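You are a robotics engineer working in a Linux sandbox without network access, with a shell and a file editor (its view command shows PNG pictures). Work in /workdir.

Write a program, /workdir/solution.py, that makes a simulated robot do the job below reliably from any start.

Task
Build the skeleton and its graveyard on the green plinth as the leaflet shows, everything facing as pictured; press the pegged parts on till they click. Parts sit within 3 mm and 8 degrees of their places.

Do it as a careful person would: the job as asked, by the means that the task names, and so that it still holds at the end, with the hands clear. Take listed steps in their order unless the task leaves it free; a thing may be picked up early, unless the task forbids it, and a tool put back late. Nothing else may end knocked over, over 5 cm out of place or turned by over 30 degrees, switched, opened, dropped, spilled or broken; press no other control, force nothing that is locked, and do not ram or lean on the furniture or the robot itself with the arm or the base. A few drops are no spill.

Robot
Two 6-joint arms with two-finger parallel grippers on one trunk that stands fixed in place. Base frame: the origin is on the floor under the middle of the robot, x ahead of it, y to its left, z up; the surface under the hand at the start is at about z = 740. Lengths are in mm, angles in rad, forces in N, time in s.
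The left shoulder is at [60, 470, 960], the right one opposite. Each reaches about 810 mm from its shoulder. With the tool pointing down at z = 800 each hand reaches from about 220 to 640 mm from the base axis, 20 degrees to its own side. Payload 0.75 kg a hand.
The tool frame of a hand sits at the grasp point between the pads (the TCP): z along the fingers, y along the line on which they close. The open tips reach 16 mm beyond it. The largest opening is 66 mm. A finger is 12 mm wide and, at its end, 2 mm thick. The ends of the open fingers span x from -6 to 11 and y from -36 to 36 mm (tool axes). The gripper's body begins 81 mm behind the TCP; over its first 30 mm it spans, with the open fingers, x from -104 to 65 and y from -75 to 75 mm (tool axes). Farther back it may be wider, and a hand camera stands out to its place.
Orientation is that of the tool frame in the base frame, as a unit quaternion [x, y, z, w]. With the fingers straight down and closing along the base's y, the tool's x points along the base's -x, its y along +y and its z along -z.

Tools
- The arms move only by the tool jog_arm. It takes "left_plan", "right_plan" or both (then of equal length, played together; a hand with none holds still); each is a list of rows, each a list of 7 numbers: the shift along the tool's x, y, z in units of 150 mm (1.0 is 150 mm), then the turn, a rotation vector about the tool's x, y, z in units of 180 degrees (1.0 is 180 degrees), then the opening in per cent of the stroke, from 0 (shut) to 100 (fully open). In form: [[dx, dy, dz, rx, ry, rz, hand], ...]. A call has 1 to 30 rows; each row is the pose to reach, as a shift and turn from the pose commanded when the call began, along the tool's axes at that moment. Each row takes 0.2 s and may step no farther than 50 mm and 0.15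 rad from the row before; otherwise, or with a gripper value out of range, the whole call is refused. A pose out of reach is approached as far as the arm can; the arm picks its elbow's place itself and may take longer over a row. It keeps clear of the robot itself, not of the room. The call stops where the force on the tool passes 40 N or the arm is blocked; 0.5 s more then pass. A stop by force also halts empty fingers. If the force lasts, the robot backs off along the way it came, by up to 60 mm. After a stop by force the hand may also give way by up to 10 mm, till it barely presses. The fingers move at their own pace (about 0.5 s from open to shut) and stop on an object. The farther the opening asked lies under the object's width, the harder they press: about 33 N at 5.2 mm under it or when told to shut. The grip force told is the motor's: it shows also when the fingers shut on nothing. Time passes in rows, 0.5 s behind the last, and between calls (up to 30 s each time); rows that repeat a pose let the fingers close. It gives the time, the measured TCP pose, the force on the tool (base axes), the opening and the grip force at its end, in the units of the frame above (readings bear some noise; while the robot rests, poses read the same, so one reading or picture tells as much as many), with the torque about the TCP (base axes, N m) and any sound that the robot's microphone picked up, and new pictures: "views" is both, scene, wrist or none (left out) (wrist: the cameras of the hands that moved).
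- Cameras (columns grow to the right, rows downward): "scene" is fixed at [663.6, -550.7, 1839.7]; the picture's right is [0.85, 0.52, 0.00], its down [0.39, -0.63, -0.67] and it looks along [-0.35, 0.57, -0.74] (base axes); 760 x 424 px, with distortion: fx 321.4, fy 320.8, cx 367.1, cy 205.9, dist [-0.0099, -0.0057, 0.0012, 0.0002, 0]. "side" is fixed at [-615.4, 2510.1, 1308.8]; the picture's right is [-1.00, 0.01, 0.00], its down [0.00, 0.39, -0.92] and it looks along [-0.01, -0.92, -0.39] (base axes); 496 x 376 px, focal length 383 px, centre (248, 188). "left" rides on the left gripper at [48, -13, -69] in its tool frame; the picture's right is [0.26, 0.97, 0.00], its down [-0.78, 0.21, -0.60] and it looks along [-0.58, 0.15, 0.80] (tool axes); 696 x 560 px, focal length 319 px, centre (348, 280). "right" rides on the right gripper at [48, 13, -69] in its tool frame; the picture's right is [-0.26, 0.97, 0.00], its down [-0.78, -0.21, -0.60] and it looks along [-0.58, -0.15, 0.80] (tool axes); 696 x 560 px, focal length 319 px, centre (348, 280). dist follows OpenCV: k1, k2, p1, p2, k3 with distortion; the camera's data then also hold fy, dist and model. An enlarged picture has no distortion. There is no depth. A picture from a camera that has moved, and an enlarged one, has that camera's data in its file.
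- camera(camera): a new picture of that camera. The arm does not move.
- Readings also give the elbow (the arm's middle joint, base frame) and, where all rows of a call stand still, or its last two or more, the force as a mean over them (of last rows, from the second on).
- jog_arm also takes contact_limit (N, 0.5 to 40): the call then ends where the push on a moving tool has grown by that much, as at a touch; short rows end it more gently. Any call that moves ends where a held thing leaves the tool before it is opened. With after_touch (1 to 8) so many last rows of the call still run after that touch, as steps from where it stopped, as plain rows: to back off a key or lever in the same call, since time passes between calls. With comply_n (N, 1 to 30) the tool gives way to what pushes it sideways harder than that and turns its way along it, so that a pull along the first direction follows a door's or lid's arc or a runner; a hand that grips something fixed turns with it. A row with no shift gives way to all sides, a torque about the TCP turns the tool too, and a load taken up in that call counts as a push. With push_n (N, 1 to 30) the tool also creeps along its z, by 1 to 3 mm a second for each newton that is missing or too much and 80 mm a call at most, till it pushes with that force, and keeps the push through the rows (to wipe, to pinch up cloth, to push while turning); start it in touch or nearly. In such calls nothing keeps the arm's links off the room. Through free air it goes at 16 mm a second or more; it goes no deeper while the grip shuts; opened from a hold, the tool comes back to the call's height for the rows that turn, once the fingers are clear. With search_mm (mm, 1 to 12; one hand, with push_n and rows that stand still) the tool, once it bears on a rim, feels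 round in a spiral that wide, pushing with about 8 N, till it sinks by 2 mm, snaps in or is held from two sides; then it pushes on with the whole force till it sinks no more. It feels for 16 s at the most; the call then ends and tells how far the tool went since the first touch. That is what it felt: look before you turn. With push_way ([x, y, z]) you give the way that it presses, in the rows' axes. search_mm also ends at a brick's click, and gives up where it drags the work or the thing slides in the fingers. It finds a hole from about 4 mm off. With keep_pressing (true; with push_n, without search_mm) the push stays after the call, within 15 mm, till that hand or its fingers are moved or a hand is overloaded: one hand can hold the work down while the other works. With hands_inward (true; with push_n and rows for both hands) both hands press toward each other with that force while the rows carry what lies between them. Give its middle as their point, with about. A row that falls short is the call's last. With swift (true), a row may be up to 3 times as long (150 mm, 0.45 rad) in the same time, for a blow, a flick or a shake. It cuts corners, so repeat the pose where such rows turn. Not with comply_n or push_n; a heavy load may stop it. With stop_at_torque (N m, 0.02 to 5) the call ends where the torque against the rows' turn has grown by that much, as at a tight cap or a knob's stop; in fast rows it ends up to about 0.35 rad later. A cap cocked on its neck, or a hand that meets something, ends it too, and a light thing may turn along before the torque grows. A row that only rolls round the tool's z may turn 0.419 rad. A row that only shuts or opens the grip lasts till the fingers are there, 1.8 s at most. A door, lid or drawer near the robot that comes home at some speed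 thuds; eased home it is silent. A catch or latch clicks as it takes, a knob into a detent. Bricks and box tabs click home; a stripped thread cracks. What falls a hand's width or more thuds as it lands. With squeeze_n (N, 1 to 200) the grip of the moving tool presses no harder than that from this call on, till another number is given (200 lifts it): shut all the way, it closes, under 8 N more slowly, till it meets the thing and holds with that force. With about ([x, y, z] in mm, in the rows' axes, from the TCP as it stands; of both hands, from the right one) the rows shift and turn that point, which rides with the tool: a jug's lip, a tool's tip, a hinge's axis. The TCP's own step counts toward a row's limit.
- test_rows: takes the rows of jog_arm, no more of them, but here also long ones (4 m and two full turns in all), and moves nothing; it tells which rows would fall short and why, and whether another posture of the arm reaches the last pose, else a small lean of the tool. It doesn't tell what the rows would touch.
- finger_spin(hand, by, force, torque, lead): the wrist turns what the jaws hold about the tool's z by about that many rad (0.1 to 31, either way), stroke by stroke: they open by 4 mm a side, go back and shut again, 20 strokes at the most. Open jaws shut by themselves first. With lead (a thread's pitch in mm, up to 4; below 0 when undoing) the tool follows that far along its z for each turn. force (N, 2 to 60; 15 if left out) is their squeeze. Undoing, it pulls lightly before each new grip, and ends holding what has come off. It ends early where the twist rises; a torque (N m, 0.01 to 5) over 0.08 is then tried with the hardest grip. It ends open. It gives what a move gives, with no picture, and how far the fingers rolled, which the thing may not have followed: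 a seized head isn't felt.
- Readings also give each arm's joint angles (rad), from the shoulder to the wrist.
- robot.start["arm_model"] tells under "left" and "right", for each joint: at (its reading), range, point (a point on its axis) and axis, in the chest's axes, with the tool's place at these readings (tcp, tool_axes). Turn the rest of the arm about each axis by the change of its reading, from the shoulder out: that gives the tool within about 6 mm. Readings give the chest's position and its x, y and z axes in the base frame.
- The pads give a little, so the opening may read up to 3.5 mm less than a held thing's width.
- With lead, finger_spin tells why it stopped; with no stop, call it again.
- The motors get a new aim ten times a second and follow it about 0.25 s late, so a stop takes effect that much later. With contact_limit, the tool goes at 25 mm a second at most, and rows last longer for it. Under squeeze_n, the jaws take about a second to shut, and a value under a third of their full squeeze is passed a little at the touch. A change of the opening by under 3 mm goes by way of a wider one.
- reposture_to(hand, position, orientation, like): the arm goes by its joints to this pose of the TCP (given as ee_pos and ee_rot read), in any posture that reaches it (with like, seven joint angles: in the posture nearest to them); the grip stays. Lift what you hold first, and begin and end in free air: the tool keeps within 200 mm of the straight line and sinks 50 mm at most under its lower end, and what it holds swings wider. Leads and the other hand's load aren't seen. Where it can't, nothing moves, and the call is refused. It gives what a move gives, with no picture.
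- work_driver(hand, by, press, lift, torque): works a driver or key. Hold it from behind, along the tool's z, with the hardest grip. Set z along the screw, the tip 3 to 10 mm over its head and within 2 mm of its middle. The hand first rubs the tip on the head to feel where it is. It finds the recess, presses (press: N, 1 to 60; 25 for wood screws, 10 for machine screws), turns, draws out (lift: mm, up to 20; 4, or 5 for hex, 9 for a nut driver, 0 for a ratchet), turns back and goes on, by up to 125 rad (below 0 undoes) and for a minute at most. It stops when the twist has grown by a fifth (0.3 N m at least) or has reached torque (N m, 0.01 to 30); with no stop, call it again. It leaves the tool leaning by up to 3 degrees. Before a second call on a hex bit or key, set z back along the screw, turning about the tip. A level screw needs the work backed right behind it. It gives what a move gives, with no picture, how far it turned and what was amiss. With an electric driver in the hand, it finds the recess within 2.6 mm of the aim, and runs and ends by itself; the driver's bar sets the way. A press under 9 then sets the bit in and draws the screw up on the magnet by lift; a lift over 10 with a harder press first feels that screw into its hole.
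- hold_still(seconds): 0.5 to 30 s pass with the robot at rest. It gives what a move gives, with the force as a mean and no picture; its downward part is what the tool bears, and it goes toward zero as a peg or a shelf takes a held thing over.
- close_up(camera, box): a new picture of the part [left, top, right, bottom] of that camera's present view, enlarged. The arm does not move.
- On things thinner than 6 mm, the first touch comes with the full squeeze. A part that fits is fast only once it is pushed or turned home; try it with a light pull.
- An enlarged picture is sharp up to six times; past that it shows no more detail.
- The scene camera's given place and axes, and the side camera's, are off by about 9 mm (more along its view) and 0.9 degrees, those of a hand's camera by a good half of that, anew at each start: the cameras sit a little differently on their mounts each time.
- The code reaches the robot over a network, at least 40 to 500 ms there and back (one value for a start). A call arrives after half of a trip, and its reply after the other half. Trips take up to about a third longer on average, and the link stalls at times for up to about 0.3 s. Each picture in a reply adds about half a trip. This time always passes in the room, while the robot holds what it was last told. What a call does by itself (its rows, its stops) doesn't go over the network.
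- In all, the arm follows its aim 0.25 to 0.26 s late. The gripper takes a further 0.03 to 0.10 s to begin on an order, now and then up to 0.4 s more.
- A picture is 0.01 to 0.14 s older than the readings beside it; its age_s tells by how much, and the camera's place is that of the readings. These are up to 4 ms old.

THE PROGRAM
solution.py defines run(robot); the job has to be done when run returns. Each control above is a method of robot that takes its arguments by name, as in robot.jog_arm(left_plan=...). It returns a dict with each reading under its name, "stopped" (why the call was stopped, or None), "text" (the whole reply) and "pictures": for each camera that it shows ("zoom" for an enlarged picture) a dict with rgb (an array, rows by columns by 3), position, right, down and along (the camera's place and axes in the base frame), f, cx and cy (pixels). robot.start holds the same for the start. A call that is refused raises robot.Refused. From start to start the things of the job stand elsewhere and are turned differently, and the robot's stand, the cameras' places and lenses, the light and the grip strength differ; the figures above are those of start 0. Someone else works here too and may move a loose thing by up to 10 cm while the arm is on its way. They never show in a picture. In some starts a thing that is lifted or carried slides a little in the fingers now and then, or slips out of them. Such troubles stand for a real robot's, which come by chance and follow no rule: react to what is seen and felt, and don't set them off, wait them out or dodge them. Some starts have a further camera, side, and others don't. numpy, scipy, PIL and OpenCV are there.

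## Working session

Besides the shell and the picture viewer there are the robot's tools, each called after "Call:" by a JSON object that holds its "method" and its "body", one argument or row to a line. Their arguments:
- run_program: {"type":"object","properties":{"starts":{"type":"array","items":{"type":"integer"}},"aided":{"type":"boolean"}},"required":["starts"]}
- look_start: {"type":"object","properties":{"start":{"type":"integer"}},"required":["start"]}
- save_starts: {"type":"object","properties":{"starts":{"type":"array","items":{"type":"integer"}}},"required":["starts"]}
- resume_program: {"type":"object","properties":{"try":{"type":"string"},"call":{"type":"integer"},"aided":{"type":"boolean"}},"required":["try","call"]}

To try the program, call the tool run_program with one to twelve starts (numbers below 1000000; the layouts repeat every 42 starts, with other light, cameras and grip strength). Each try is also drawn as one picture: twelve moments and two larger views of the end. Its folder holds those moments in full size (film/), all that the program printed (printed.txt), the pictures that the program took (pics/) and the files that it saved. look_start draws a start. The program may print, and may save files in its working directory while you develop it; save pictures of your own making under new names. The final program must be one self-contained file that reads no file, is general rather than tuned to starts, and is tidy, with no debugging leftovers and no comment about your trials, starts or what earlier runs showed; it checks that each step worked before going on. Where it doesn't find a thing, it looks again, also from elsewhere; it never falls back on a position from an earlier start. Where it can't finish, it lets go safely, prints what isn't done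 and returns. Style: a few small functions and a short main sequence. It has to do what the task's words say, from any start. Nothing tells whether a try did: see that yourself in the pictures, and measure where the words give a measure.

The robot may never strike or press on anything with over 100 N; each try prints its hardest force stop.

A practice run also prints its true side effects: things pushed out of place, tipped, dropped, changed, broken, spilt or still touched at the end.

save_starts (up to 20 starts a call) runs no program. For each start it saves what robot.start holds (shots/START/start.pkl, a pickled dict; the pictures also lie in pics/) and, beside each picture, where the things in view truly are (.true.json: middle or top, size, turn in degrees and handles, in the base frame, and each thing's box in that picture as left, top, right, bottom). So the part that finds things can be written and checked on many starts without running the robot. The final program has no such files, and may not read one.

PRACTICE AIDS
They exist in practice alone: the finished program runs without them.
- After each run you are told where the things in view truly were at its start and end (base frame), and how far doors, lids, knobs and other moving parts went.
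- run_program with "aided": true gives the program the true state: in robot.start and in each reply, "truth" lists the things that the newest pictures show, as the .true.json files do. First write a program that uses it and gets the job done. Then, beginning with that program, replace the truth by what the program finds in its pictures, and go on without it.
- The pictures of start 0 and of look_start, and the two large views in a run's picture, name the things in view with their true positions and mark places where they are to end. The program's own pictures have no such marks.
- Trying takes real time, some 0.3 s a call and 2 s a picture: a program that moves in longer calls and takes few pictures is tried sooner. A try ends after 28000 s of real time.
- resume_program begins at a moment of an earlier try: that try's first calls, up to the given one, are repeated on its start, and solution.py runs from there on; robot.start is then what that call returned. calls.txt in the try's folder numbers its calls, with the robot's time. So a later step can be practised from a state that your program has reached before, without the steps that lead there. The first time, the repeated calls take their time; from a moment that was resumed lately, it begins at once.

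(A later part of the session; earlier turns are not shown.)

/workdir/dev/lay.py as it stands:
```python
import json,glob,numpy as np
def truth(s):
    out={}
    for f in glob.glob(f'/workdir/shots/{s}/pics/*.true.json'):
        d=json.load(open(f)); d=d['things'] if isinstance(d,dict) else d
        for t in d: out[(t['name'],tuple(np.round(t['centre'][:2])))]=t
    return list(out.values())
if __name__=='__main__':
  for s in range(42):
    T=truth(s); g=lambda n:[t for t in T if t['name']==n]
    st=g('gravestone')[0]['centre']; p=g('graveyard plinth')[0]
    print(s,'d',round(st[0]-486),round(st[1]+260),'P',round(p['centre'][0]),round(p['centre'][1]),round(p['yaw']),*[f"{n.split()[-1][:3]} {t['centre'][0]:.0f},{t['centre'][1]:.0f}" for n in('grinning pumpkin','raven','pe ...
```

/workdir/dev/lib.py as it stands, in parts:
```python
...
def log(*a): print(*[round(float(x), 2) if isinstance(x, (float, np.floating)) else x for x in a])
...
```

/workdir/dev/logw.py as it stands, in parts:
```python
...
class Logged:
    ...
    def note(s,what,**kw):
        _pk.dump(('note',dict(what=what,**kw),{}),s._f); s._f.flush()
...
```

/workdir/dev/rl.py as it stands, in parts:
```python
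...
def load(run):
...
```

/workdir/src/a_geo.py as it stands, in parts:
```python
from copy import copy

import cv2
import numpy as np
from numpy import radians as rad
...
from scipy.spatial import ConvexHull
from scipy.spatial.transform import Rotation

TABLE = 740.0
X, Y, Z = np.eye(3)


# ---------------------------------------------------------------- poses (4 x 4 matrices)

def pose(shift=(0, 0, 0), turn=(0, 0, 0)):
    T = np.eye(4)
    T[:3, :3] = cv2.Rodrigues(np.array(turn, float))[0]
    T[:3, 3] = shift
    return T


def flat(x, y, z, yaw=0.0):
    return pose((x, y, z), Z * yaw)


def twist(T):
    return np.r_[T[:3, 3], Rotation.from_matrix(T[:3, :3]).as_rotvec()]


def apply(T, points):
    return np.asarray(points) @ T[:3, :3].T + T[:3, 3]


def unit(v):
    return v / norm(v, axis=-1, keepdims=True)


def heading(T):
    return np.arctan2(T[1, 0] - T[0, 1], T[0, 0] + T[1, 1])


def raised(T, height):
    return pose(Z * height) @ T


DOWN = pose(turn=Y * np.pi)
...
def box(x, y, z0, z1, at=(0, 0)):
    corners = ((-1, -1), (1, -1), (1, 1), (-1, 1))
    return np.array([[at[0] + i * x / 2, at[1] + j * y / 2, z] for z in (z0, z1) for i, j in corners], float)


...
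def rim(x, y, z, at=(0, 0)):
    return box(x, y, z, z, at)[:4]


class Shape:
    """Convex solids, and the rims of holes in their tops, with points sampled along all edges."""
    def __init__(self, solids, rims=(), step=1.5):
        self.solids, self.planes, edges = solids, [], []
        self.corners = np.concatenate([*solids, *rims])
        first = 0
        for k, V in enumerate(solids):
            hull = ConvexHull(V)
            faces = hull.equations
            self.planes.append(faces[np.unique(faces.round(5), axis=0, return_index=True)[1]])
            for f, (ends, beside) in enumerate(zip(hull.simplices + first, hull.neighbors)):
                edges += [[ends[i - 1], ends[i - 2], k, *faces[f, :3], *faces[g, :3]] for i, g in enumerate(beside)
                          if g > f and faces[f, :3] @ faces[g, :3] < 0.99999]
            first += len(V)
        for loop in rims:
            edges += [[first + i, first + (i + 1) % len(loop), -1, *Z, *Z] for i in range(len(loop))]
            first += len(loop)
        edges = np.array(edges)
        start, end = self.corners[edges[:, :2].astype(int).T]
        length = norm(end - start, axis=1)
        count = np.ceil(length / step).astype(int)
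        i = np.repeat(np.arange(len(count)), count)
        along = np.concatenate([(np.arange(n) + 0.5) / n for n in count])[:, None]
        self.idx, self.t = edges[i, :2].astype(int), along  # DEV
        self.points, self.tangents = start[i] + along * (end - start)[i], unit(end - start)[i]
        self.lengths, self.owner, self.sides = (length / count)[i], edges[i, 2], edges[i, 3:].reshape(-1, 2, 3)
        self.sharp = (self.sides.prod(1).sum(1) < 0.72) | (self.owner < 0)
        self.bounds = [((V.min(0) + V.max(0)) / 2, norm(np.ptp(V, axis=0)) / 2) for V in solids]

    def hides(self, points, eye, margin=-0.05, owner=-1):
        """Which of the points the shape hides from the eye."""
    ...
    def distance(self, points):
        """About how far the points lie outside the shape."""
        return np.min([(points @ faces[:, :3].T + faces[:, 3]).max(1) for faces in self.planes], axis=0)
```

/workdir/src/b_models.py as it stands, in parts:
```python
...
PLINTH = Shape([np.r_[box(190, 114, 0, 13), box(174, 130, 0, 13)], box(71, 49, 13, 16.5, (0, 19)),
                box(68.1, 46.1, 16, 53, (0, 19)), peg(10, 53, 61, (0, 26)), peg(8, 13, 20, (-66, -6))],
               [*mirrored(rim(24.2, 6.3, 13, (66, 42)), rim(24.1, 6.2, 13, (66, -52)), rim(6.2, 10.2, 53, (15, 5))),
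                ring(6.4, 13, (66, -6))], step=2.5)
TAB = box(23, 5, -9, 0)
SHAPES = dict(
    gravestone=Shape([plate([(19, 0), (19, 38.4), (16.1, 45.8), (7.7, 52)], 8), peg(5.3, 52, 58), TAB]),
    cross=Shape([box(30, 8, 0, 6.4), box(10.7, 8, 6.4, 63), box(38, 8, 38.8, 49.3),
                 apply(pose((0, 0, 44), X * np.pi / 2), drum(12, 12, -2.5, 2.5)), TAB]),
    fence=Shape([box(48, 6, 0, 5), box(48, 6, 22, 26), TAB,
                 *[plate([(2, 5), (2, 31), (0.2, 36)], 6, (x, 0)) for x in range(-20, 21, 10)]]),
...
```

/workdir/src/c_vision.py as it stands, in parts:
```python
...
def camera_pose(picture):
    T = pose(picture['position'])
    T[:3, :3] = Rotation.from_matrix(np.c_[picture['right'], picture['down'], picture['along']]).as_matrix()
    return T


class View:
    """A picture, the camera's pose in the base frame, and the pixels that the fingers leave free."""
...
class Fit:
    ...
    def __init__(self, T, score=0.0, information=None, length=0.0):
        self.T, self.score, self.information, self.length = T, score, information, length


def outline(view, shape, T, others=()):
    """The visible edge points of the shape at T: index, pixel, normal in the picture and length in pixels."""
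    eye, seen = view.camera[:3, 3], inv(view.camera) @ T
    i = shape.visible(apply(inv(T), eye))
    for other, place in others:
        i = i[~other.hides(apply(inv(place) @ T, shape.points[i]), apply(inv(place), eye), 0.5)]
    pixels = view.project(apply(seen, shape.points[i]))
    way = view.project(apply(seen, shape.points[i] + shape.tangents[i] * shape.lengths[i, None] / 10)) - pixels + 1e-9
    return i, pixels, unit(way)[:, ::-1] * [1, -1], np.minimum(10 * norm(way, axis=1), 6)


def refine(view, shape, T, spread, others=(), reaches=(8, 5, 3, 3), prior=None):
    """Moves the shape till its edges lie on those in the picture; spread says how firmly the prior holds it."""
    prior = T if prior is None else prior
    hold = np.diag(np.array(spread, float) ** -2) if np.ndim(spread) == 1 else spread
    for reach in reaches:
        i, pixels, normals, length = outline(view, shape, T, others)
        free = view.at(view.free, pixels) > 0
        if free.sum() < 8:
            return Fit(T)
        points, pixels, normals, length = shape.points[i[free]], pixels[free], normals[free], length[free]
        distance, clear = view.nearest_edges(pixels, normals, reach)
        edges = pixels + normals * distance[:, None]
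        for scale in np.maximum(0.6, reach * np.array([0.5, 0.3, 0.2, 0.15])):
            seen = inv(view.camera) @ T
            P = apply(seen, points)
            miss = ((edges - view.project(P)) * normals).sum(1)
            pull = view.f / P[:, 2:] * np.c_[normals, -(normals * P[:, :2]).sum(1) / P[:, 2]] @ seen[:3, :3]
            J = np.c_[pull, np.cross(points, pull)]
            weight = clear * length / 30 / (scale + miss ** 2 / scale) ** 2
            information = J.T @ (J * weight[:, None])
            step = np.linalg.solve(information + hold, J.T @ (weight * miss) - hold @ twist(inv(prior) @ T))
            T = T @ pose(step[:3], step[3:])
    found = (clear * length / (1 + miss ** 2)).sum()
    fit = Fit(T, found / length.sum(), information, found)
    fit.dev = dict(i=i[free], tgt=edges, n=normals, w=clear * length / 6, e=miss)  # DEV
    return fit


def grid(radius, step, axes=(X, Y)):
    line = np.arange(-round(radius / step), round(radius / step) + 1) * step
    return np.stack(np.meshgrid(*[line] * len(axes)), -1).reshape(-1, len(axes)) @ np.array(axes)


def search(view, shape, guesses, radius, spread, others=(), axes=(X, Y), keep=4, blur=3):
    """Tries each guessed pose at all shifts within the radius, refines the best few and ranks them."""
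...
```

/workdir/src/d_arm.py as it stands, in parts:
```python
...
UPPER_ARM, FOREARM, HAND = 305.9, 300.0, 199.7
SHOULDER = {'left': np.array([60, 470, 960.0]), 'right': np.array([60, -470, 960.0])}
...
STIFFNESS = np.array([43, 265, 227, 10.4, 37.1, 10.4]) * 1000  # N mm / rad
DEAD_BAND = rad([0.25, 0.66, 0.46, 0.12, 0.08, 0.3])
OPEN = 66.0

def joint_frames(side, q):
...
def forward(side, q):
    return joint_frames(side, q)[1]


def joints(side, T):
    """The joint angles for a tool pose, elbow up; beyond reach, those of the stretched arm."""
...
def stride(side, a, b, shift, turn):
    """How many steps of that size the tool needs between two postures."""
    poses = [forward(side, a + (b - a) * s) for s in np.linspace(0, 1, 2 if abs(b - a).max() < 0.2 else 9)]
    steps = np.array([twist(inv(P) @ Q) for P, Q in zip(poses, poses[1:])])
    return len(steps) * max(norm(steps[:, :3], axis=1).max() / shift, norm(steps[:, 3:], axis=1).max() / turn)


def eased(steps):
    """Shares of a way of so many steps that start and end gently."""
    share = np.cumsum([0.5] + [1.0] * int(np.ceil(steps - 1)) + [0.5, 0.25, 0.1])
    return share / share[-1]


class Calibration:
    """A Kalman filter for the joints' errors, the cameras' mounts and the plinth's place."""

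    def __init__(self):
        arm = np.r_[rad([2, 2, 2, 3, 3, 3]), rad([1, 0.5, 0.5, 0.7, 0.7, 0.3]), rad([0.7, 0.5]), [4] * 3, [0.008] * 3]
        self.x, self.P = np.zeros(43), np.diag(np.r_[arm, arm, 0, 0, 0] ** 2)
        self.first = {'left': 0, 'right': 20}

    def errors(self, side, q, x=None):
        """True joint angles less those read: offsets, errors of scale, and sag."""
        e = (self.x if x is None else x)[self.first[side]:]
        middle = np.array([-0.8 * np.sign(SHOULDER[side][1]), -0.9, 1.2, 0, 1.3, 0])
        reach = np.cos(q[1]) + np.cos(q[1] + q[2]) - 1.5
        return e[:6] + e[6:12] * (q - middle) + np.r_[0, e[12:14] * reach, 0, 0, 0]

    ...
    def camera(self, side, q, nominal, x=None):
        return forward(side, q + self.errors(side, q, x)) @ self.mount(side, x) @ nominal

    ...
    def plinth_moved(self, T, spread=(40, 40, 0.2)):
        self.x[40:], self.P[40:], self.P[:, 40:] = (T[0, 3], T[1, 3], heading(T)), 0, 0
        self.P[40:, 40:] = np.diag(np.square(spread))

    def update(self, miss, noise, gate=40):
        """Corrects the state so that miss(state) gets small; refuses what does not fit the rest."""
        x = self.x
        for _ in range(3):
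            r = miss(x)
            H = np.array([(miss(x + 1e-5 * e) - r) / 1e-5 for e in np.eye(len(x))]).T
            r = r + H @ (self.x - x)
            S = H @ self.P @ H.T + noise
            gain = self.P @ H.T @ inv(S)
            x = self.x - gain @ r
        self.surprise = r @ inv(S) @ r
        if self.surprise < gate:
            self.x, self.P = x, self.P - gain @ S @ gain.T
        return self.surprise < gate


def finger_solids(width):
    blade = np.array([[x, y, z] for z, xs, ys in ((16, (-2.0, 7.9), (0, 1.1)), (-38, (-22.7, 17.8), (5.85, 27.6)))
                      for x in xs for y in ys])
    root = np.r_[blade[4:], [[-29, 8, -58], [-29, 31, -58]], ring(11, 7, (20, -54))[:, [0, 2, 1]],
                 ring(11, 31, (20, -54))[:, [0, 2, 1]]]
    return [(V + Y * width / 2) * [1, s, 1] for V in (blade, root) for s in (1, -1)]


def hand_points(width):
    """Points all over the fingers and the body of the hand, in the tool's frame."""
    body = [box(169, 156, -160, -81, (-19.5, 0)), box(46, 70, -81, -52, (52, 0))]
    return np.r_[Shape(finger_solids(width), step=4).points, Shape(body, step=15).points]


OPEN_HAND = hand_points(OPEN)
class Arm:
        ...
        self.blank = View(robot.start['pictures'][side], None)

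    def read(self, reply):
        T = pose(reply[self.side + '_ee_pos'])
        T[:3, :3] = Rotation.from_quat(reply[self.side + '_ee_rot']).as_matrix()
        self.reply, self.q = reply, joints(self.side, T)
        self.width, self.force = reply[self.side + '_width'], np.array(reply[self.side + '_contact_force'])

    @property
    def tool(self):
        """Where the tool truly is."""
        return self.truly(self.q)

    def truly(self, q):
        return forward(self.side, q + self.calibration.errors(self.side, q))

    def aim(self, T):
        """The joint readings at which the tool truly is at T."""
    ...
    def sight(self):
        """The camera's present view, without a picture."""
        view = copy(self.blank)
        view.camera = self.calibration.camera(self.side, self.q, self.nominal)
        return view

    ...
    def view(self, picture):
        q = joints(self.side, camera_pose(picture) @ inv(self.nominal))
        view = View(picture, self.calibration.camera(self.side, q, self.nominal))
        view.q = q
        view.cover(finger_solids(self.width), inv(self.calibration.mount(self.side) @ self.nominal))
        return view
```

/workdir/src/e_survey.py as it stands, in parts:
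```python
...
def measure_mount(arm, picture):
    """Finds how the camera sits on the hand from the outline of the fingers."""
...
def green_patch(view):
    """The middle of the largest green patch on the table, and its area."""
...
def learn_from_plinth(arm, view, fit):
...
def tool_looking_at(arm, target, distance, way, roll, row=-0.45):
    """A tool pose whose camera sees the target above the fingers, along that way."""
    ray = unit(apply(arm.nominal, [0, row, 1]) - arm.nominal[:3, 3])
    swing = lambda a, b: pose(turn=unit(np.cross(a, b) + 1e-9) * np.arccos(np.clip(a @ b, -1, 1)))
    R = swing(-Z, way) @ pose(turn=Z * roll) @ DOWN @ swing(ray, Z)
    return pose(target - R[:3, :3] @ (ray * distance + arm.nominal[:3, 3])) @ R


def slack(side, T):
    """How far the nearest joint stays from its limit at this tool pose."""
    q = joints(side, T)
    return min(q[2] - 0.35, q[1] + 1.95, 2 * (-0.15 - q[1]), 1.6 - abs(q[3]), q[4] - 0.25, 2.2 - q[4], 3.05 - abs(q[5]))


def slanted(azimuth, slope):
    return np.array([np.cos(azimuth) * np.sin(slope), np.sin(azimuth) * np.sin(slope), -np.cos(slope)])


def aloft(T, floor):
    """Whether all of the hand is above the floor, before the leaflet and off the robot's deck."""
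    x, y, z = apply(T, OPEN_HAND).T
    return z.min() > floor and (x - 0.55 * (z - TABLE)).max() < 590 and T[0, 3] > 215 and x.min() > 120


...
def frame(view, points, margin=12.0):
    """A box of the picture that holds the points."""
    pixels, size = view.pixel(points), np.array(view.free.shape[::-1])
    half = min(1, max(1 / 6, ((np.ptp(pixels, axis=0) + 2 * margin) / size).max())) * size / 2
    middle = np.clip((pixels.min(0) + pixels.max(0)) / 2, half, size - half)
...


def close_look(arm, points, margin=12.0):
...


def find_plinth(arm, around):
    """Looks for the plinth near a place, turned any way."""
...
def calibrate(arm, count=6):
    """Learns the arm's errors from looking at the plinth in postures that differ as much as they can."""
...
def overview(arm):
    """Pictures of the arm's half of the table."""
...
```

View /tmp/m.png

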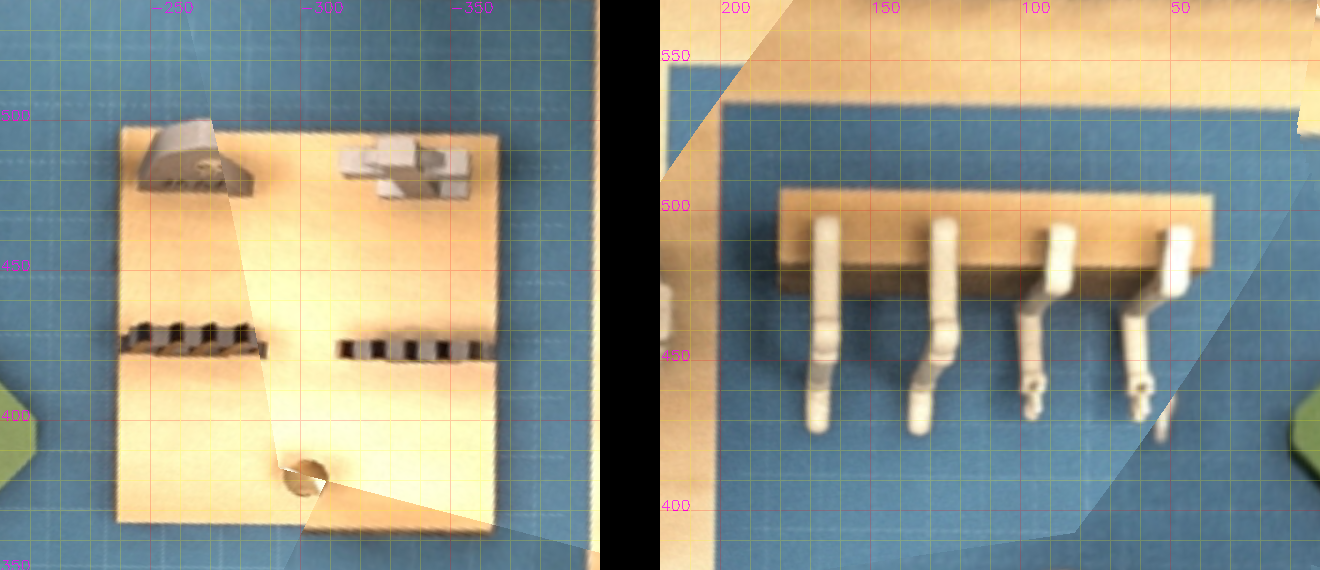

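```bash
cd /workdir; cp -r src /tmp/src_v1; python - <<'E'
import re
p='src/a_geo.py'; s=open(p).read()
s=s.replace('''X, Y, Z = np.eye(3)
''','''X, Y, Z = np.eye(3)


class Trouble(Exception):
    """A step did not go as planned."""
''')
s=s.replace('''def apply(T, points):''','''def nudged(T, step):
    return T @ pose(step[:3], step[3:6])


def apply(T, points):''')
s=s.replace('''        self.bounds = [''','''        self.low, self.high = self.corners.min(0), self.corners.max(0)
        self.middle, self.radius = (self.low + self.high) / 2, norm(self.high - self.low) / 2
        self.bounds = [''')
s+='''

class Thing:
    """A shape at a pose in the base frame."""

    def __init__(self, shape, T):
        self.shape, self.T = shape, T

    @property
    def middle(self):
        return apply(self.T, self.shape.middle)

    @property
    def corners(self):
        return apply(self.T, self.shape.corners)


def gap(points, things, limit=30.0):
    """How near the points come to any of the things, if nearer than the limit."""
    low, high = points.min(0), points.max(0)
    for thing in things:
        if norm(thing.middle - thing.middle.clip(low, high)) < thing.shape.radius + limit:
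            local = apply(inv(thing.T), points)
            near = local[((local > thing.shape.low - limit) & (local < thing.shape.high + limit)).all(1)]
            limit = thing.shape.distance(near).min(initial=limit)
            if limit < 0:
                break
    return limit
'''
open(p,'w').write(s)

p='src/c_vision.py'; s=open(p).read()
s=s.replace('''    for other, place in others:
        i = i[~other.hides(apply(inv(place) @ T, shape.points[i]), apply(inv(place), eye), 0.5)]
''','''    way = unit(apply(T, shape.middle) - eye)
    for other in others:
        if norm(np.cross(other.middle - eye, way)) < other.shape.radius + shape.radius:
            i = i[~other.shape.hides(apply(inv(other.T) @ T, shape.points[i]), apply(inv(other.T), eye), 0.5)]
''')
s=s.replace("T = T @ pose(step[:3], step[3:])","T = nudged(T, step)")
s=s.replace('''        self.T, self.score, self.information, self.length = T, score, information, length
''','''        self.T, self.score, self.information, self.length = T, score, information, length

    def noise(self, view, floor):
        """The covariance of the pose, with what the shape's own errors add, mostly along the line of sight."""
        ray = np.r_[apply(inv(self.T), view.camera[:3, 3]), 0, 0, 0]
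        return inv(self.information + np.eye(6) * 1e-4) + np.diag(np.square(floor)) + np.outer(ray, ray) * 0.012 ** 2
''')
open(p,'w').write(s)

p='src/b_models.py'; s=open(p).read()
s=s.replace("TAB = box(23, 5, -9, 0)","TRAY, RACK = Shape([box(130, 126, 0, 12)], step=4), Shape([box(25, 145, 0, 40)], step=4)\nTAB = np.r_[box(23.4, 5.4, -9, 0), rim(21.4, 3.4, -10)]")
open(p,'w').write(s)

p='src/d_arm.py'; s=open(p).read()
a=s.index('class Calibration'); b=s.index('    def errors(')
upd=s[s.index('    def update(self, miss'):s.index('def finger_solids')]
s=s.replace(upd,'\n')
s=s[:a]+'''class Filter:
    """A Kalman filter whose state starts at zero."""

    def __init__(self, spread):
        self.x, self.P = np.zeros(len(spread)), np.diag(np.square(spread))

'''+upd+'''class Calibration(Filter):
    """The joints' errors, the cameras' mounts, and the place of the plinth that serves as a gauge."""

    def __init__(self):
        arm = np.r_[rad([2, 2, 2, 3, 3, 3]), rad([1, 0.5, 0.5, 0.7, 0.7, 0.3]), rad([0.7, 0.5]), [4] * 3, [0.008] * 3]
        super().__init__(np.r_[arm, arm, 0, 0, 0])
        self.first = {'left': 0, 'right': 20}

'''+s[b:]
s=s[:s.index('def hand_points')]+'''BODY = [box(169, 156, -160, -81, (-19.5, 0)), box(46, 70, -81, -52, (52, 0)), box(70, 70, -235, -160)]
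BODY_POINTS = np.r_[Shape(BODY, step=25).points, grid(72, 24) + [-19.5, 0, -81], [[52, 0, -52]]]
FINGER_POINTS = Shape(finger_solids(0)[::2], step=5).points


def hand_points(width):
    """Points all over the fingers and the body of the hand, in the tool's frame."""
    finger = FINGER_POINTS + Y * width / 2
    return np.r_[finger, finger * [1, -1, 1], BODY_POINTS]


def hand(T, width):
    return Thing(Shape(finger_solids(width) + BODY, step=50), T)


def slack(side, T):
    """How far the nearest joint stays from its limit at this tool pose."""
    q = joints(side, T)
    return min(q[2] - 0.35, q[1] + 1.95, 2 * (-0.15 - q[1]), 1.6 - abs(q[3]), q[4] - 0.25, 2.2 - q[4], 3.05 - abs(q[5]))


class Arm:
    def __init__(self, robot, side, calibration):
        self.robot, self.side, self.calibration = robot, side, calibration
        self.read(robot.start)
        self.command, self.bias, self.unsure = self.q + SAG, SAG, True
        self.opening, self.load = OPEN, np.zeros((0, 3))
        self.nominal = inv(forward(side, self.q)) @ camera_pose(robot.start['pictures'][side])
        self.blank = View(robot.start['pictures'][side], None)

    def read(self, reply):
        T = pose(reply[self.side + '_ee_pos'])
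        T[:3, :3] = Rotation.from_quat(reply[self.side + '_ee_rot']).as_matrix()
        self.reply, self.q = reply, joints(self.side, T)
        self.width, self.force = reply[self.side + '_width'], np.array(reply[self.side + '_contact_force'])

    @property
    def tool(self):
        """Where the tool truly is."""
        return self.truly(self.q)

    @property
    def points(self):
        """The hand and what it holds, in the tool's frame."""
        return np.r_[hand_points(self.opening if self.opening else self.width), self.load]

    def truly(self, q):
        return forward(self.side, q + self.calibration.errors(self.side, q))

    def aim(self, T):
        """The joint readings at which the tool truly is at T."""
        q = joints(self.side, T)
        return q - self.calibration.errors(self.side, q - self.calibration.errors(self.side, q))

    def rows(self, commands):
        back = inv(forward(self.side, self.command))
        return {self.side + '_plan': [[*(twist(back @ forward(self.side, q)) / np.repeat([150, np.pi], 3)).tolist(),
                                       100 * self.opening / OPEN] for q in commands]}

    def allows(self, path):
        """Whether the robot would let the arm go through these joint readings."""
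        some = np.linspace(0, len(path) - 1, min(len(path), 30)).round().astype(int)
        text = self.robot.test_rows(**self.rows([path[i] + SAG for i in some]))['text']
        if 'would fall short' in text: log('   refused', text[:200])  # DEV
        return 'would fall short' not in text

    def play(self, commands, **options):
        """Plays joint commands as rows."""
        commands = [a + (b - a) * s for a, b in zip([self.command] + commands, commands)
                    for s in np.linspace(0, 1, max(1, int(np.ceil(stride(self.side, a, b, 47, 0.14)))) + 1)[1:]]
        for k in range(0, len(commands), 30):
            self.read(self.robot.jog_arm(**self.rows(commands[k:k + 30]), **options))
            self.command = commands[k:k + 30][-1]
            if self.reply['stopped'] or 'out of reach' in self.reply['text']:
                log('STOP', self.reply['stopped'], self.q, self.force, said(self.reply))
                self.command, self.bias, self.unsure = self.q + (0 if self.reply['stopped'] else SAG), SAG, True
                raise Trouble(self.reply['stopped'] or 'the arm could not get there')

    def settle(self):
        """After a stop the commanded pose is not known; this sets it anew, in free air."""
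        T = forward(self.side, self.q + SAG)
        self.read(self.robot.reposture_to(hand=self.side, position=T[:3, 3].tolist(),
                                          orientation=Rotation.from_matrix(T[:3, :3]).as_quat().tolist()))
        self.command, self.bias, self.unsure = joints(self.side, T), SAG, False

    def follow(self, path, free=True):
        """Goes through joint readings, leading each joint by its friction; in free air it learns the sag."""
        commands, lead, last = [], np.zeros(6), self.q
        for q in path:
            lead = np.where(abs(q - last) > 2e-4, np.sign(q - last), lead)
            commands.append(q + self.bias + lead * DEAD_BAND)
            last = q
        moved = abs(path[-1] - path[max(-4, -len(path))]) > rad(0.1)
        self.play(commands + commands[-1:] * 2 + [last + self.bias])
        if free:
            self.bias = (self.bias + np.where(moved, 0.7, 0.4) * (last - self.q)).clip(SAG - 0.025, SAG + 0.025)
            if abs(last - self.q).max() > 0.05:
                log('HELD BACK', last - self.q, said(self.reply))
                raise Trouble('something held the arm back')

    def line(self, start, end, pace):
        """Joint readings on the straight way between two tool poses."""
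        turn = twist(inv(start) @ end)[3:]
        shift = end[:3, 3] - start[:3, 3]
        steps = eased(max(norm(shift) / pace, norm(turn) / min(0.1, pace / 100)))
        return [self.aim(pose(shift * s) @ start @ pose(turn=turn * s)) for s in steps]

    def move(self, T, within=None, pace=30.0, at=PAD, free=True):
        """Goes straight to T, and corrects till the point at (in the tool's frame) is within so many mm."""
        self.follow(self.line(self.tool, T, pace), free)
        for _ in range(4):
            if within and norm(apply(self.tool, at) - apply(T, at)) > within:
                self.follow([self.aim(T)])

    def pushing(self, q, point, force):
        """The joint commands with which the springy arm, at the readings q, exerts that force at the point."""
        frames = joint_frames(self.side, q)[0]
        torque = np.array([axis @ np.cross(point - origin, force) for origin, axis in frames])
        return q + self.bias + torque / STIFFNESS + DEAD_BAND * np.tanh(torque / STIFFNESS / DEAD_BAND * 2)

    def above(self, T, floor):
        """T raised till the hand and its load are above the floor, and drawn in as far as the reach asks."""
        T = raised(T, max(0, floor - apply(T, self.points)[:, 2].min()))
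        while joints(self.side, T)[2] < 0.4:
            T = pose(2 * unit((SHOULDER[self.side] - T[:3, 3] + HAND * T[:3, 2]) * [1, 1, 0])) @ T
        return T

    def route(self, start, end, things, lift=0):
        """Joint readings that go up, across clear of the things, and down again; None if there are none."""
        for floor in TABLE + np.arange(95 + lift, 330, 20):
            up, over = self.above(start, floor), self.above(end, floor)
            a, b = self.aim(up), self.aim(over)
            across = [a + (b - a) * s for s in eased(stride(self.side, a, b, 40, 0.12))]
            swept = np.concatenate([apply(self.truly(q), self.points) for q in across])
            if swept[:, 2].min() > TABLE + 80 and gap(swept, things, 16) > 15:
                rise, sink = (self.line(P, Q, 25) if abs(P - Q).max() > 0.1 else [] for P, Q in ((start, up), (over, end)))
                return rise, across + sink

    def travel(self, T, things=()):
        for lift in (0, 40, 80):
            route = self.route(self.tool, T, things, lift)
            if route and self.unsure:
                self.follow(route[0] or [self.q], free=False)
                self.settle()
                route = self.route(self.tool, T, things, lift)
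            if route and self.allows(sum(route, [])):
                return self.follow(sum(route, []))
        raise Trouble('there is no free way for the arm')

    def grip(self, opening, **options):
        self.opening = opening
        self.play([self.command] * 3, **options)

'''+s[s.index('    @property\n    def sight'):]
s=s.replace("OPEN = 66.0","SAG = rad([0, -1.1, -0.45, 0, 0.2, 0])\nOPEN = 66.0\nPAD = np.array([3, 0, 9.0])")
open(p,'w').write(s)

p='src/e_survey.py'; s=open(p).read()
s=s[:s.index('def slack(')]+s[s.index('def slanted('):]
s=s.replace('apply(T, OPEN_HAND)','apply(T, hand_points(OPEN))')
open(p,'w').write(s)
open('src/y_dev.py','a').write('''

def said(reply):
    return ' | '.join(l for l in reply['text'].split('\\n') if l and not l.startswith(('left_', 'right_', 'chest', 'clock')))[:400]
''')
E
cd dev; python - <<'E'
from lib import *
Lg=load(14)
for n,kw,r in Lg:
    if 'out of reach' in r.get('text',''): print(r['text'][:900]); break
Lg=load(15)
for n,kw,r in Lg:
    if n=='test_rows' and 'fall short' not in r['text']: print(r); break
for n,kw,r in Lg:
    if n=='test_rows' and 'fall short' in r['text']: print(r); break
print(len(hand_points(66)))
E
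```

```text
clock: 687.2
left_ee_pos: [323.8, 398.9, 1029.1]
left_ee_rot: [-0.038, 0.999, -0.033, -0.012]
left_contact_force: [-0.5, 0.3, -0.5]
left_wrist_torque: [-0.03, -0.03, -0.05]
left_width: 66.0
left_grip_force: 0.2
left_joint angles: [0.213, -0.272, 0.0, 1.965, 0.07, 1.456, 0.279]
left_elbow: [37.1, 475.0, 1265.1]
right_ee_pos: [227.9, -189.5, 773.3]
right_ee_rot: [-0.625, 0.758, -0.127, -0.14]
right_contact_force: [-0.2, 2.5, 1.5]
right_wrist_torque: [-0.09, 0.0, -0.07]
right_width: 37.7
right_grip_force: 0.0
right_joint angles: [1.105, 0.531, 0.0, 1.911, -0.136, 1.066, -0.188]
right_elbow: [152.1, -287.9, 1189.1]
right hand out of reach, approached as far as the arm can: row 1 (row 1: the arm would meet the robot's body; short by 5.0 mm and 0.017 rad)
right joints allow a turn about the tool's z of: [0.0, -2.269]
chest position: [0.1, -0.0, 959.9]
chest axes: [[1.0, 0.0, 0.0], [0.0, 1.0, 0
{'stopped': None, 'text': 'every row is in reach', 'every row is in reach': '', 'pictures': {}}
{'stopped': None, 'text': 'right hand would fall short: row 25, 26, 27, 28, 29, 30 (row 25: joint 6 at its end (1 is at the shoulder); short by 5.0 mm and 0.0 rad; another posture of the arm reaches the last pose)', 'right hand would fall short': 'row 25, 26, 27, 28, 29, 30 (row 25: joint 6 at its end (1 is at the shoulder); short by 5.0 mm and 0.0 rad; another posture of the arm reaches the last pose)', 'pictures': {}}
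856
```

```bash
cd /workdir; cat > src/f_plan.py <<'E'


# ---------------------------------------------------------------- what goes where, and how to hold it

FORWARD = -np.pi / 2
STEPS = [  # the part, what it goes on, and its seat there
    ('fence', 'plinth', flat(-66, -52, 13)), ('fence', 'plinth', flat(66, -52, 13)), ('cross', 'plinth', flat(66, 42, 13)),
    ('gravestone', 'plinth', flat(-66, 42, 13)), ('candle', 'plinth', flat(66, -6, 13)), ('pumpkin', 'plinth', flat(-66, -6, 13)),
    ('raven', 'gravestone', flat(0, 0, 52)), ('pelvis', 'plinth', flat(0, 26, 53)), ('leg', 'plinth', flat(-15, 5, 53, FORWARD)),
    ('leg', 'plinth', flat(15, 5, 53, FORWARD)), ('backbone', 'pelvis', flat(0, 0, 17)), ('ribcage', 'backbone', flat(0, 0, 29)),
    ('arm', 'ribcage', flat(-34, 0, 41.8, FORWARD)), ('arm', 'ribcage', flat(34, 0, 41.8, FORWARD)),
    ('skull', 'ribcage', flat(0, 0, 44)), ('hat', 'skull', flat(0, 0, 59))]
ALIKE = dict(fence=2, cross=2, candle=12, pelvis=2, backbone=4, ribcage=2, hat=12)  # turns that look the same
ENTRY = dict(fence=10, cross=10, gravestone=10, candle=10, pumpkin=7, raven=6, pelvis=8, leg=8, backbone=7, ribcage=7, arm=8,
             skull=7, hat=7)  # how far a part slides into its seat
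ACROSS, ALONG, ROUND = (0, 180), (90, 270), range(0, 360, 15)
GRIPS = dict(  # the pinched point, the ways to close (0: along y), the width there, and a cost
    plinth=[((0, 19, 40), ACROSS, 46, 0)],
    fence=[((0, 0, 24), ACROSS, 6, 0)],
    cross=[((0, 0, 45), ACROSS, 8, 0)],
    gravestone=[((0, 0, 38), ACROSS, 8, 0)],
    candle=[((0, 0, 24), ROUND, 12, 0)],
    pumpkin=[((0, 0, 14), range(0, 360, 45), 33, 0)],
    raven=[((-1, 0, 17), ACROSS, 15, 0)],
    pelvis=[((0, 0, 11), ACROSS, 18, 0), ((0, 0, 17), ALONG, 52, 2)],
    leg=[((1, 0, 9), ACROSS, 8, 0)],
    arm=[((1, 0, 9), ACROSS, 8, 0)],
    backbone=[((0, 0, 22), ROUND, 20, 0)],
    ribcage=[((0, 0, 29), ACROSS, 33, 0), ((0, 0, 52), ACROSS + ALONG, 8, 4)],
    skull=[((0, 0, 42), ALONG, 39, 0), ((0, 0, 42), ACROSS, 49, 1)],
    hat=[((0, 0, 18), ROUND, 26, 0)])
SHAPES['plinth'] = PLINTH


class Part(Thing):
    def __init__(self, name, T):
        super().__init__(SHAPES[name], T)
        self.name, self.base, self.seat = name, None, None


class Grasp:
    """A pose of the tool in a part's frame."""

    def __init__(self, point, azimuth, tilt, width, cost):
        self.T = flat(*point, rad(azimuth)) @ DOWN @ pose(turn=Y * rad(tilt)) @ pose(-PAD)
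        self.width, self.opening, self.tilt, self.cost = width, min(OPEN, width + 13), tilt, cost + abs(tilt) / 8


def grasps(part):
    return [Grasp(point, azimuth, tilt, width, cost) for point, azimuths, width, cost in GRIPS[part.name]
            for azimuth in azimuths for tilt in range(-45, 46, 5)]


def alike(part, T):
    count = ALIKE.get(part.name, 1)
    return [T @ pose(turn=Z * 2 * np.pi * k / count) for k in range(count)]


def strain(arm, T):
    """A cost that grows toward the limits of the arm's reach."""
    room = slack(arm.side, T)
    return np.inf if room < 0.07 else 12 * max(0, 0.3 - room)


class Table:
    """The things on the table, and the two arms that work there."""

    def __init__(self, arms):
        self.arms, self.things, self.back = arms, [], 600.0

    def others(self, *parts):
        return [thing for thing in self.things if thing not in parts]

    def other_arm(self, arm):
        return self.arms[arm is self.arms[0]]

    def room(self, points, things):
        """How far the points stay from the things, the table, the leaflet and the robot's deck."""
        x, _, z = points.T
        return min(z.min() - TABLE, self.back - (x - 0.55 * (z - TABLE)).max(), np.maximum(x - 168, z - 825).min(),
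                   gap(points, things, 12))

    def crowding(self, T, opening, things):
        """A cost that grows as the hand, on its way to T, comes near to anything."""
        points = hand_points(opening)
        fingers = np.concatenate([apply(T @ pose(-Z * back), points[:-len(BODY_POINTS)]) for back in (0, 20, 45)])
        room = min(self.room(fingers, things), self.room(apply(T, BODY_POINTS), things) - 5)
        return np.inf if room < 1.5 else max(0, 7 - room)

    def plan(self, part, goals, limit=np.inf):
        """The cheapest arm, grasp and goal for taking the part to one of the goals (pose, cost); None if there is none."""
        things, queue = self.others(part), []
        for arm in self.arms:
            for grasp in grasps(part):
                cost = grasp.cost + strain(arm, part.T @ grasp.T)
                if cost < limit:
                    queue.append((cost, len(queue), 0, arm, grasp, None))
        heapify(queue)
        numbers, refused = count(len(queue)), 0
        while queue and refused < 25:
            cost, _, stage, arm, grasp, goal = heappop(queue)
            if stage == 0:
                cost += self.crowding(part.T @ grasp.T, grasp.opening, things)
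                later = [(cost + more + strain(arm, T @ grasp.T), T) for T, more in goals if cost + more < limit]
            elif stage == 1:
                later = [(cost + self.crowding(goal @ grasp.T, min(OPEN, grasp.width + 8), things), goal)]
            elif arm.reaches(part.T @ grasp.T) and arm.reaches(goal @ grasp.T):
                log('  plan', part.name, arm.side, 'cost', cost, 'tilt', grasp.tilt, 'w', grasp.width, 'goal', twist(goal)[[0, 1, 5]], joints(arm.side, part.T @ grasp.T), joints(arm.side, goal @ grasp.T))
                return arm, grasp, goal
            else:
                later, refused = [], refused + 1
            for cost, goal in later:
                if cost < limit:
                    heappush(queue, (cost, next(numbers), stage + 1, arm, grasp, goal))

    def park(self, arm):
        T = flat(330, 400 * np.sign(SHOULDER[arm.side][1]), 1030) @ DOWN
        if norm(arm.tool[:3, 3] - T[:3, 3]) > 50:
            arm.travel(T, self.things)
E
cat > src/g_hands.py <<'E'


# ---------------------------------------------------------------- taking and setting down

STANDING = (4, 4, 2, 0.015, 0.015, 0.08)


def locate(table, arm, part, radius):
    """Measures where the part is, near where it is thought to be."""
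    view = close_look(arm, part.corners, 10 + 2 * radius)
    fit = search(view, part.shape, [part.T], radius, STANDING, table.others(part), keep=3, blur=5)[0]
    log('  locate', part.name, fit.score, twist(inv(part.T) @ fit.T) * [1, 1, 1, 57, 57, 57])
    if fit.score < 0.3:
        raise Trouble(f'the {part.name} is not where it was')
    part.T = fit.T


def pinched(H, grasp):
    """The part's pose H in the hand, once the pads have centred and squared it."""
    off = twist(pose(-PAD) @ H @ grasp.T @ pose(PAD)) * [1, 0, 1, 0, 1, 0]
    return nudged(pose(PAD), off) @ pose(-PAD) @ inv(grasp.T)


def take(table, arm, part, grasp):
    """Grips the part and lifts it a little; returns its pose in the hand."""
    table.park(table.other_arm(arm))
    arm.opening = grasp.opening
    arm.travel(part.T @ grasp.T @ pose(-Z * (110 if part.name == 'plinth' else 60)), table.things)
    locate(table, arm, part, 10)
    arm.move(part.T @ grasp.T @ pose(-Z * 22), 2)
    locate(table, arm, part, 4)
    arm.move(part.T @ grasp.T, 1, pace=10)
    H = pinched(inv(arm.tool) @ part.T, grasp)
    arm.grip(0)
    log('  width', arm.width, grasp.width, twist(H @ grasp.T)[:3])
    if abs(arm.width - grasp.width + 1.5) > 3.5:
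        raise Trouble(f'the fingers missed the {part.name}')
    arm.load = apply(H, part.shape.corners[::len(part.shape.corners) // 80 + 1])
    arm.move(raised(arm.tool, 8 if part.name == 'plinth' else 18), pace=4, free=False)
    return H


def let_go(arm, grasp):
    arm.grip(min(OPEN, grasp.width + 8))
    arm.load = arm.load[:0]
    arm.move(arm.tool @ pose(-Z * 45), pace=10, free=False)


def ferry(table, part, arm, grasp, goal):
    """Stands the part on the table at the goal."""
    H = take(table, arm, part, grasp)
    if part.name == 'plinth':
        arm.move(raised(goal, 8) @ inv(H), 1.5, pace=8)
    else:
        arm.travel(raised(goal, 12) @ inv(H), table.others(part))
        arm.move(raised(goal, 6) @ inv(H), 1.5)
    arm.move(raised(goal, -2.5) @ inv(H), pace=2, free=False)
    part.T = arm.tool @ H
    log('  set down', twist(inv(goal) @ part.T) * [1, 1, 1, 57, 57, 57])
    part.T = flat(*part.T[:2, 3], TABLE, heading(part.T))
    let_go(arm, grasp)


# ---------------------------------------------------------------- fitting a part to its seat

def watching_pose(table, watcher, worker, hover, part, target):
    """A pose from which the free arm's camera sees the seat well, from another side than the working hand's."""
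    joint, things = target[:3, 3] + Z * ENTRY[part.name], table.others(part)
    blocks = [*things, hand(hover, worker.width + 4)]
    marks = joint + grid(10, 10, (X, Y, Z))
    own = unit(joint - (hover @ worker.nominal)[:3, 3])
    busy = np.concatenate([limb(worker.side, raised(hover, h)) for h in (-20, 20)])
    ranked = []
    for distance, slope, azimuth in product((210, 270, 340, 420), rad([45, 60, 72]), rad(np.arange(0, 360, 15))):
        way = slanted(azimuth, slope)
        eye = joint - way * distance
        if norm(eye - SHOULDER[watcher.side]) < 720:
            hidden = np.any([t.shape.hides(apply(inv(t.T), marks), apply(inv(t.T), eye)) for t in blocks if t is not part.base], axis=0)
            ranked.append((distance / 200 + 4 * hidden.mean() + 3 * (own @ way) ** 2 - slope, distance, way, azimuth))
    for cost, distance, way, azimuth in sorted(ranked, key=lambda item: item[0]):
        poses = [tool_looking_at(watcher, joint, distance, way, azimuth + roll) for roll in rad(np.arange(0, 360, 30))]
        for T in sorted(poses, key=lambda T: abs(joints(watcher.side, T)[[3, 5]]).sum()):
            if slack(watcher.side, T) > 0.12:
                points = apply(T, hand_points(OPEN))
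                if (points[:, 2].min() > TABLE + 30 and table.room(points, things) > 11 and gap(points, things) > 25
                        and cdist(limb(watcher.side, T), busy).min() > 60 and watcher.reaches(T)):
                    log('  watch', cost, distance, way, joints(watcher.side, T))
                    return T
    raise Trouble('there is no place to watch from')


class Fitting:
    """A held part near its seat, as the cameras of both hands see it."""

    def __init__(self, table, arm, part, H, seat):
        self.table, self.arm, self.part, self.H, self.seat = table, arm, part, H, seat
        self.watcher = table.other_arm(arm)
        self.bases = {arm: part.base.T, self.watcher: part.base.T}

    @property
    def offset(self):
        """The part's pose in the frame of its seat."""
        return inv(self.bases[self.arm] @ self.seat) @ self.arm.tool @ self.H

    def tool_at(self, height):
        return self.bases[self.arm] @ self.seat @ pose(Z * height) @ inv(self.H)

    def measure(self, radius):
        arm, part, base = self.arm, self.part, self.part.base
        in_base = self.seat @ self.offset
        loose = np.array([radius / 2] * 3 + [0.015, 0.015, 0.03])
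        in_hand = np.array([2, 0.8, 2, 0.02, 0.06, 0.02])
        state = Filter(np.r_[loose, in_hand, loose])

        def poses(x):
            own, far = nudged(self.bases[arm], x), nudged(self.bases[self.watcher], x[12:])
            held = arm.tool @ nudged(pose(PAD), x[6:]) @ pose(-PAD) @ self.H
            return own, held, far, far @ inv(own) @ held

        scores = []
        for k, eye in ((0, arm), (2, self.watcher)):
            shift = self.bases[eye] @ inv(base.T)
            held = self.bases[eye] @ in_base
            near = apply(self.bases[eye] @ self.seat, box(50, 50, -15, 0))
            view = close_look(eye, np.r_[apply(held, part.shape.corners), near], 6)
            things = [Thing(t.shape, shift @ t.T) for t in self.table.others(part, base)]
            if eye is not arm:
                things.append(hand(held @ inv(self.H), arm.width + 3))
            for j, shape, other in ((k, base.shape, part.shape), (k + 1, part.shape, base.shape)):
                guess, beside = poses(state.x)[j], Thing(other, poses(state.x)[j ^ 1])
                fit = search(view, shape, [guess], radius if j == k else 4, (3, 3, 3, 0.02, 0.02, 0.04), things + [beside],
                             axes=view.camera[:3, :2].T, keep=3, blur=5)[0]
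                used = fit.score > 0.3 and state.update(lambda x: twist(inv(fit.T) @ poses(x)[j]), fit.noise(view, [0.2] * 3 + [0.008] * 3))
                scores.append((round(fit.score, 2), bool(used), round(getattr(state, 'surprise', 0))))
                arm.robot.note('fit', j=j, name=part.name if j % 2 else base.name, T=fit.T, guess=guess)  # DEV
        self.bases[arm], held, self.bases[self.watcher], _ = poses(state.x)
        self.H = inv(arm.tool) @ held
        log('  measure', twist(self.offset) * [1, 1, 1, 57, 57, 57], 'dH', state.x[6:12] * [1, 1, 1, 57, 57, 57], 'dB', state.x[:3], scores)
E
python - <<'E'
p='/workdir/src/a_geo.py'; s=open(p).read()
s=s.replace("from copy import copy\n","from copy import copy\nfrom heapq import heapify, heappop, heappush\nfrom itertools import count, product\n").replace("from scipy.spatial.transform","from scipy.spatial.distance import cdist\nfrom scipy.spatial.transform")
open(p,'w').write(s)
p='/workdir/src/d_arm.py'; s=open(p).read()
s=s.replace('''def slack(side, T):''','''def limb(side, T):
    """Points on the hand and along the arm."""
    frames = joint_frames(side, joints(side, T))[0]
    bones = np.concatenate([np.linspace(frames[k][0], frames[k + 1][0], 8) for k in (1, 2)])
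    return np.r_[apply(T, hand_points(OPEN)[::3]), (bones[:, None] + np.r_[np.eye(3), -np.eye(3)] * 45).reshape(-1, 3)]


def slack(side, T):''')
s=s.replace('''    def play(self''','''    def reaches(self, T):
        """Whether the robot would let the tool come down to T, and a little nearer to itself."""
        route = self.route(self.tool, T, [])
        return bool(route) and self.allows(sum(route, []) + [self.aim(pose(-3 * X) @ T)])

    def play(self''')
open(p,'w').write(s)
E
cat > dev/common.py <<'E'

def begin(robot):
    cal = Calibration()
    L, R = (Arm(robot, side, cal) for side in ('left', 'right'))
    table = Table((L, R))
    for arm in (L, R):
        measure_mount(arm, robot.start['pictures'][arm.side])
    table.park(R)
    robot.note('survey')
    views = overview(L); table.park(L); views += overview(R)
    area, around = max((green_patch(v) for v in views), key=lambda i: i[0])
    view, fit = find_plinth(R, around)
    cal.plinth_moved(fit.T)
    log(learn_from_plinth(R, view, fit), cal.surprise)
    calibrate(R)
    table.park(R)
    view, fit = find_plinth(L, cal.plinth()[:2, 3])
    log(learn_from_plinth(L, view, fit), cal.surprise)
    calibrate(L)
    table.park(L)
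    robot.note('cal', x=cal.x, P=cal.P)
    return table, cal

def things(reply):
    t = reply['truth']
    return t['things'] if isinstance(t, dict) else t

def true_pose(t):
    return flat(*t['centre'][:2], t['foot_top_z'][0], rad(t['yaw']))

NAMES = {'gravestone': 'gravestone', 'grave cross': 'cross', 'picket fence': 'fence', 'toy candle': 'candle', 'top hat': 'hat', 'leg bone': 'leg',
         'arm bone': 'arm', 'backbone': 'backbone', 'pelvis': 'pelvis', 'ribcage': 'ribcage', 'grinning skull': 'skull', 'raven': 'raven', 'grinning pumpkin': 'pumpkin'}
ORIGIN = dict(gravestone=flat(0, 0, 10), cross=flat(0, 0, 10), fence=flat(0, 0, 10), candle=flat(0, 0, 10), leg=flat(-26.7, 0, 40), arm=flat(-24, 0, 36.5) @ pose(turn=Y * rad(4)), skull=flat(0, 2, 0))

def true_parts(robot, cal):
    th = list(things(robot.start))
    fix = pose((cal.plinth()[:3,3] - true_pose(th[0])[:3,3]) * [1, 1, 0])
    return [Part(NAMES[t['name']], fix @ true_pose(t) @ ORIGIN.get(NAMES[t['name']], np.eye(4))) for t in th if t['name'] in NAMES]
E
python - <<'E'
import sys; sys.path.insert(0,'/workdir/dev')
import lay
for t in lay.truth(0): print(t['name'],t['centre'],t['yaw'],t['foot_top_z'],t['size'])
E
```

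```text
graveyard plinth [421.0, -101.0, 771.0] -135.0 [740.0, 802.0] [190.0, 130.0, 62.0]
gravestone [486.0, -260.0, 776.0] -90.0 [743.0, 810.0] [38.0, 8.0, 67.0]
grave cross [486.0, -336.0, 779.0] -90.0 [743.0, 815.0] [38.0, 8.0, 72.0]
picket fence [431.0, -260.0, 766.0] -90.0 [743.0, 789.0] [48.0, 6.0, 46.0]
picket fence [431.0, -336.0, 766.0] -90.0 [743.0, 789.0] [48.0, 6.0, 46.0]
toy candle [388.0, -298.0, 770.0] -90.0 [743.0, 797.0] [12.0, 12.0, 54.0]
leg bone [464.0, 169.0, 767.0] 180.0 [740.0, 794.0] [64.0, 8.0, 54.0]
arm bone [465.0, 93.0, 768.0] 180.0 [744.0, 792.0] [60.0, 8.0, 44.0]
leg bone [464.0, 131.0, 767.0] 180.0 [740.0, 794.0] [64.0, 8.0, 54.0]
arm bone [465.0, 55.0, 768.0] 180.0 [744.0, 792.0] [60.0, 8.0, 44.0]
grinning pumpkin [220.0, -148.0, 755.0] 99.0 [740.0, 769.0] [34.0, 34.0, 29.0]
raven [233.0, -206.0, 757.0] 78.0 [740.0, 775.0] [32.0, 16.0, 35.0]
pelvis [472.0, 232.0, 753.0] 179.0 [740.0, 767.0] [53.0, 19.0, 27.0]
backbone [335.0, 226.0, 758.0] -136.0 [740.0, 776.0] [20.0, 20.0, 36.0]
ribcage [212.0, 63.0, 765.0] -77.0 [740.0, 791.0] [83.0, 33.0, 51.0]
grinning skull [354.0, 86.0, 773.0] -74.0 [740.0, 806.0] [40.0, 52.0, 66.0]
```

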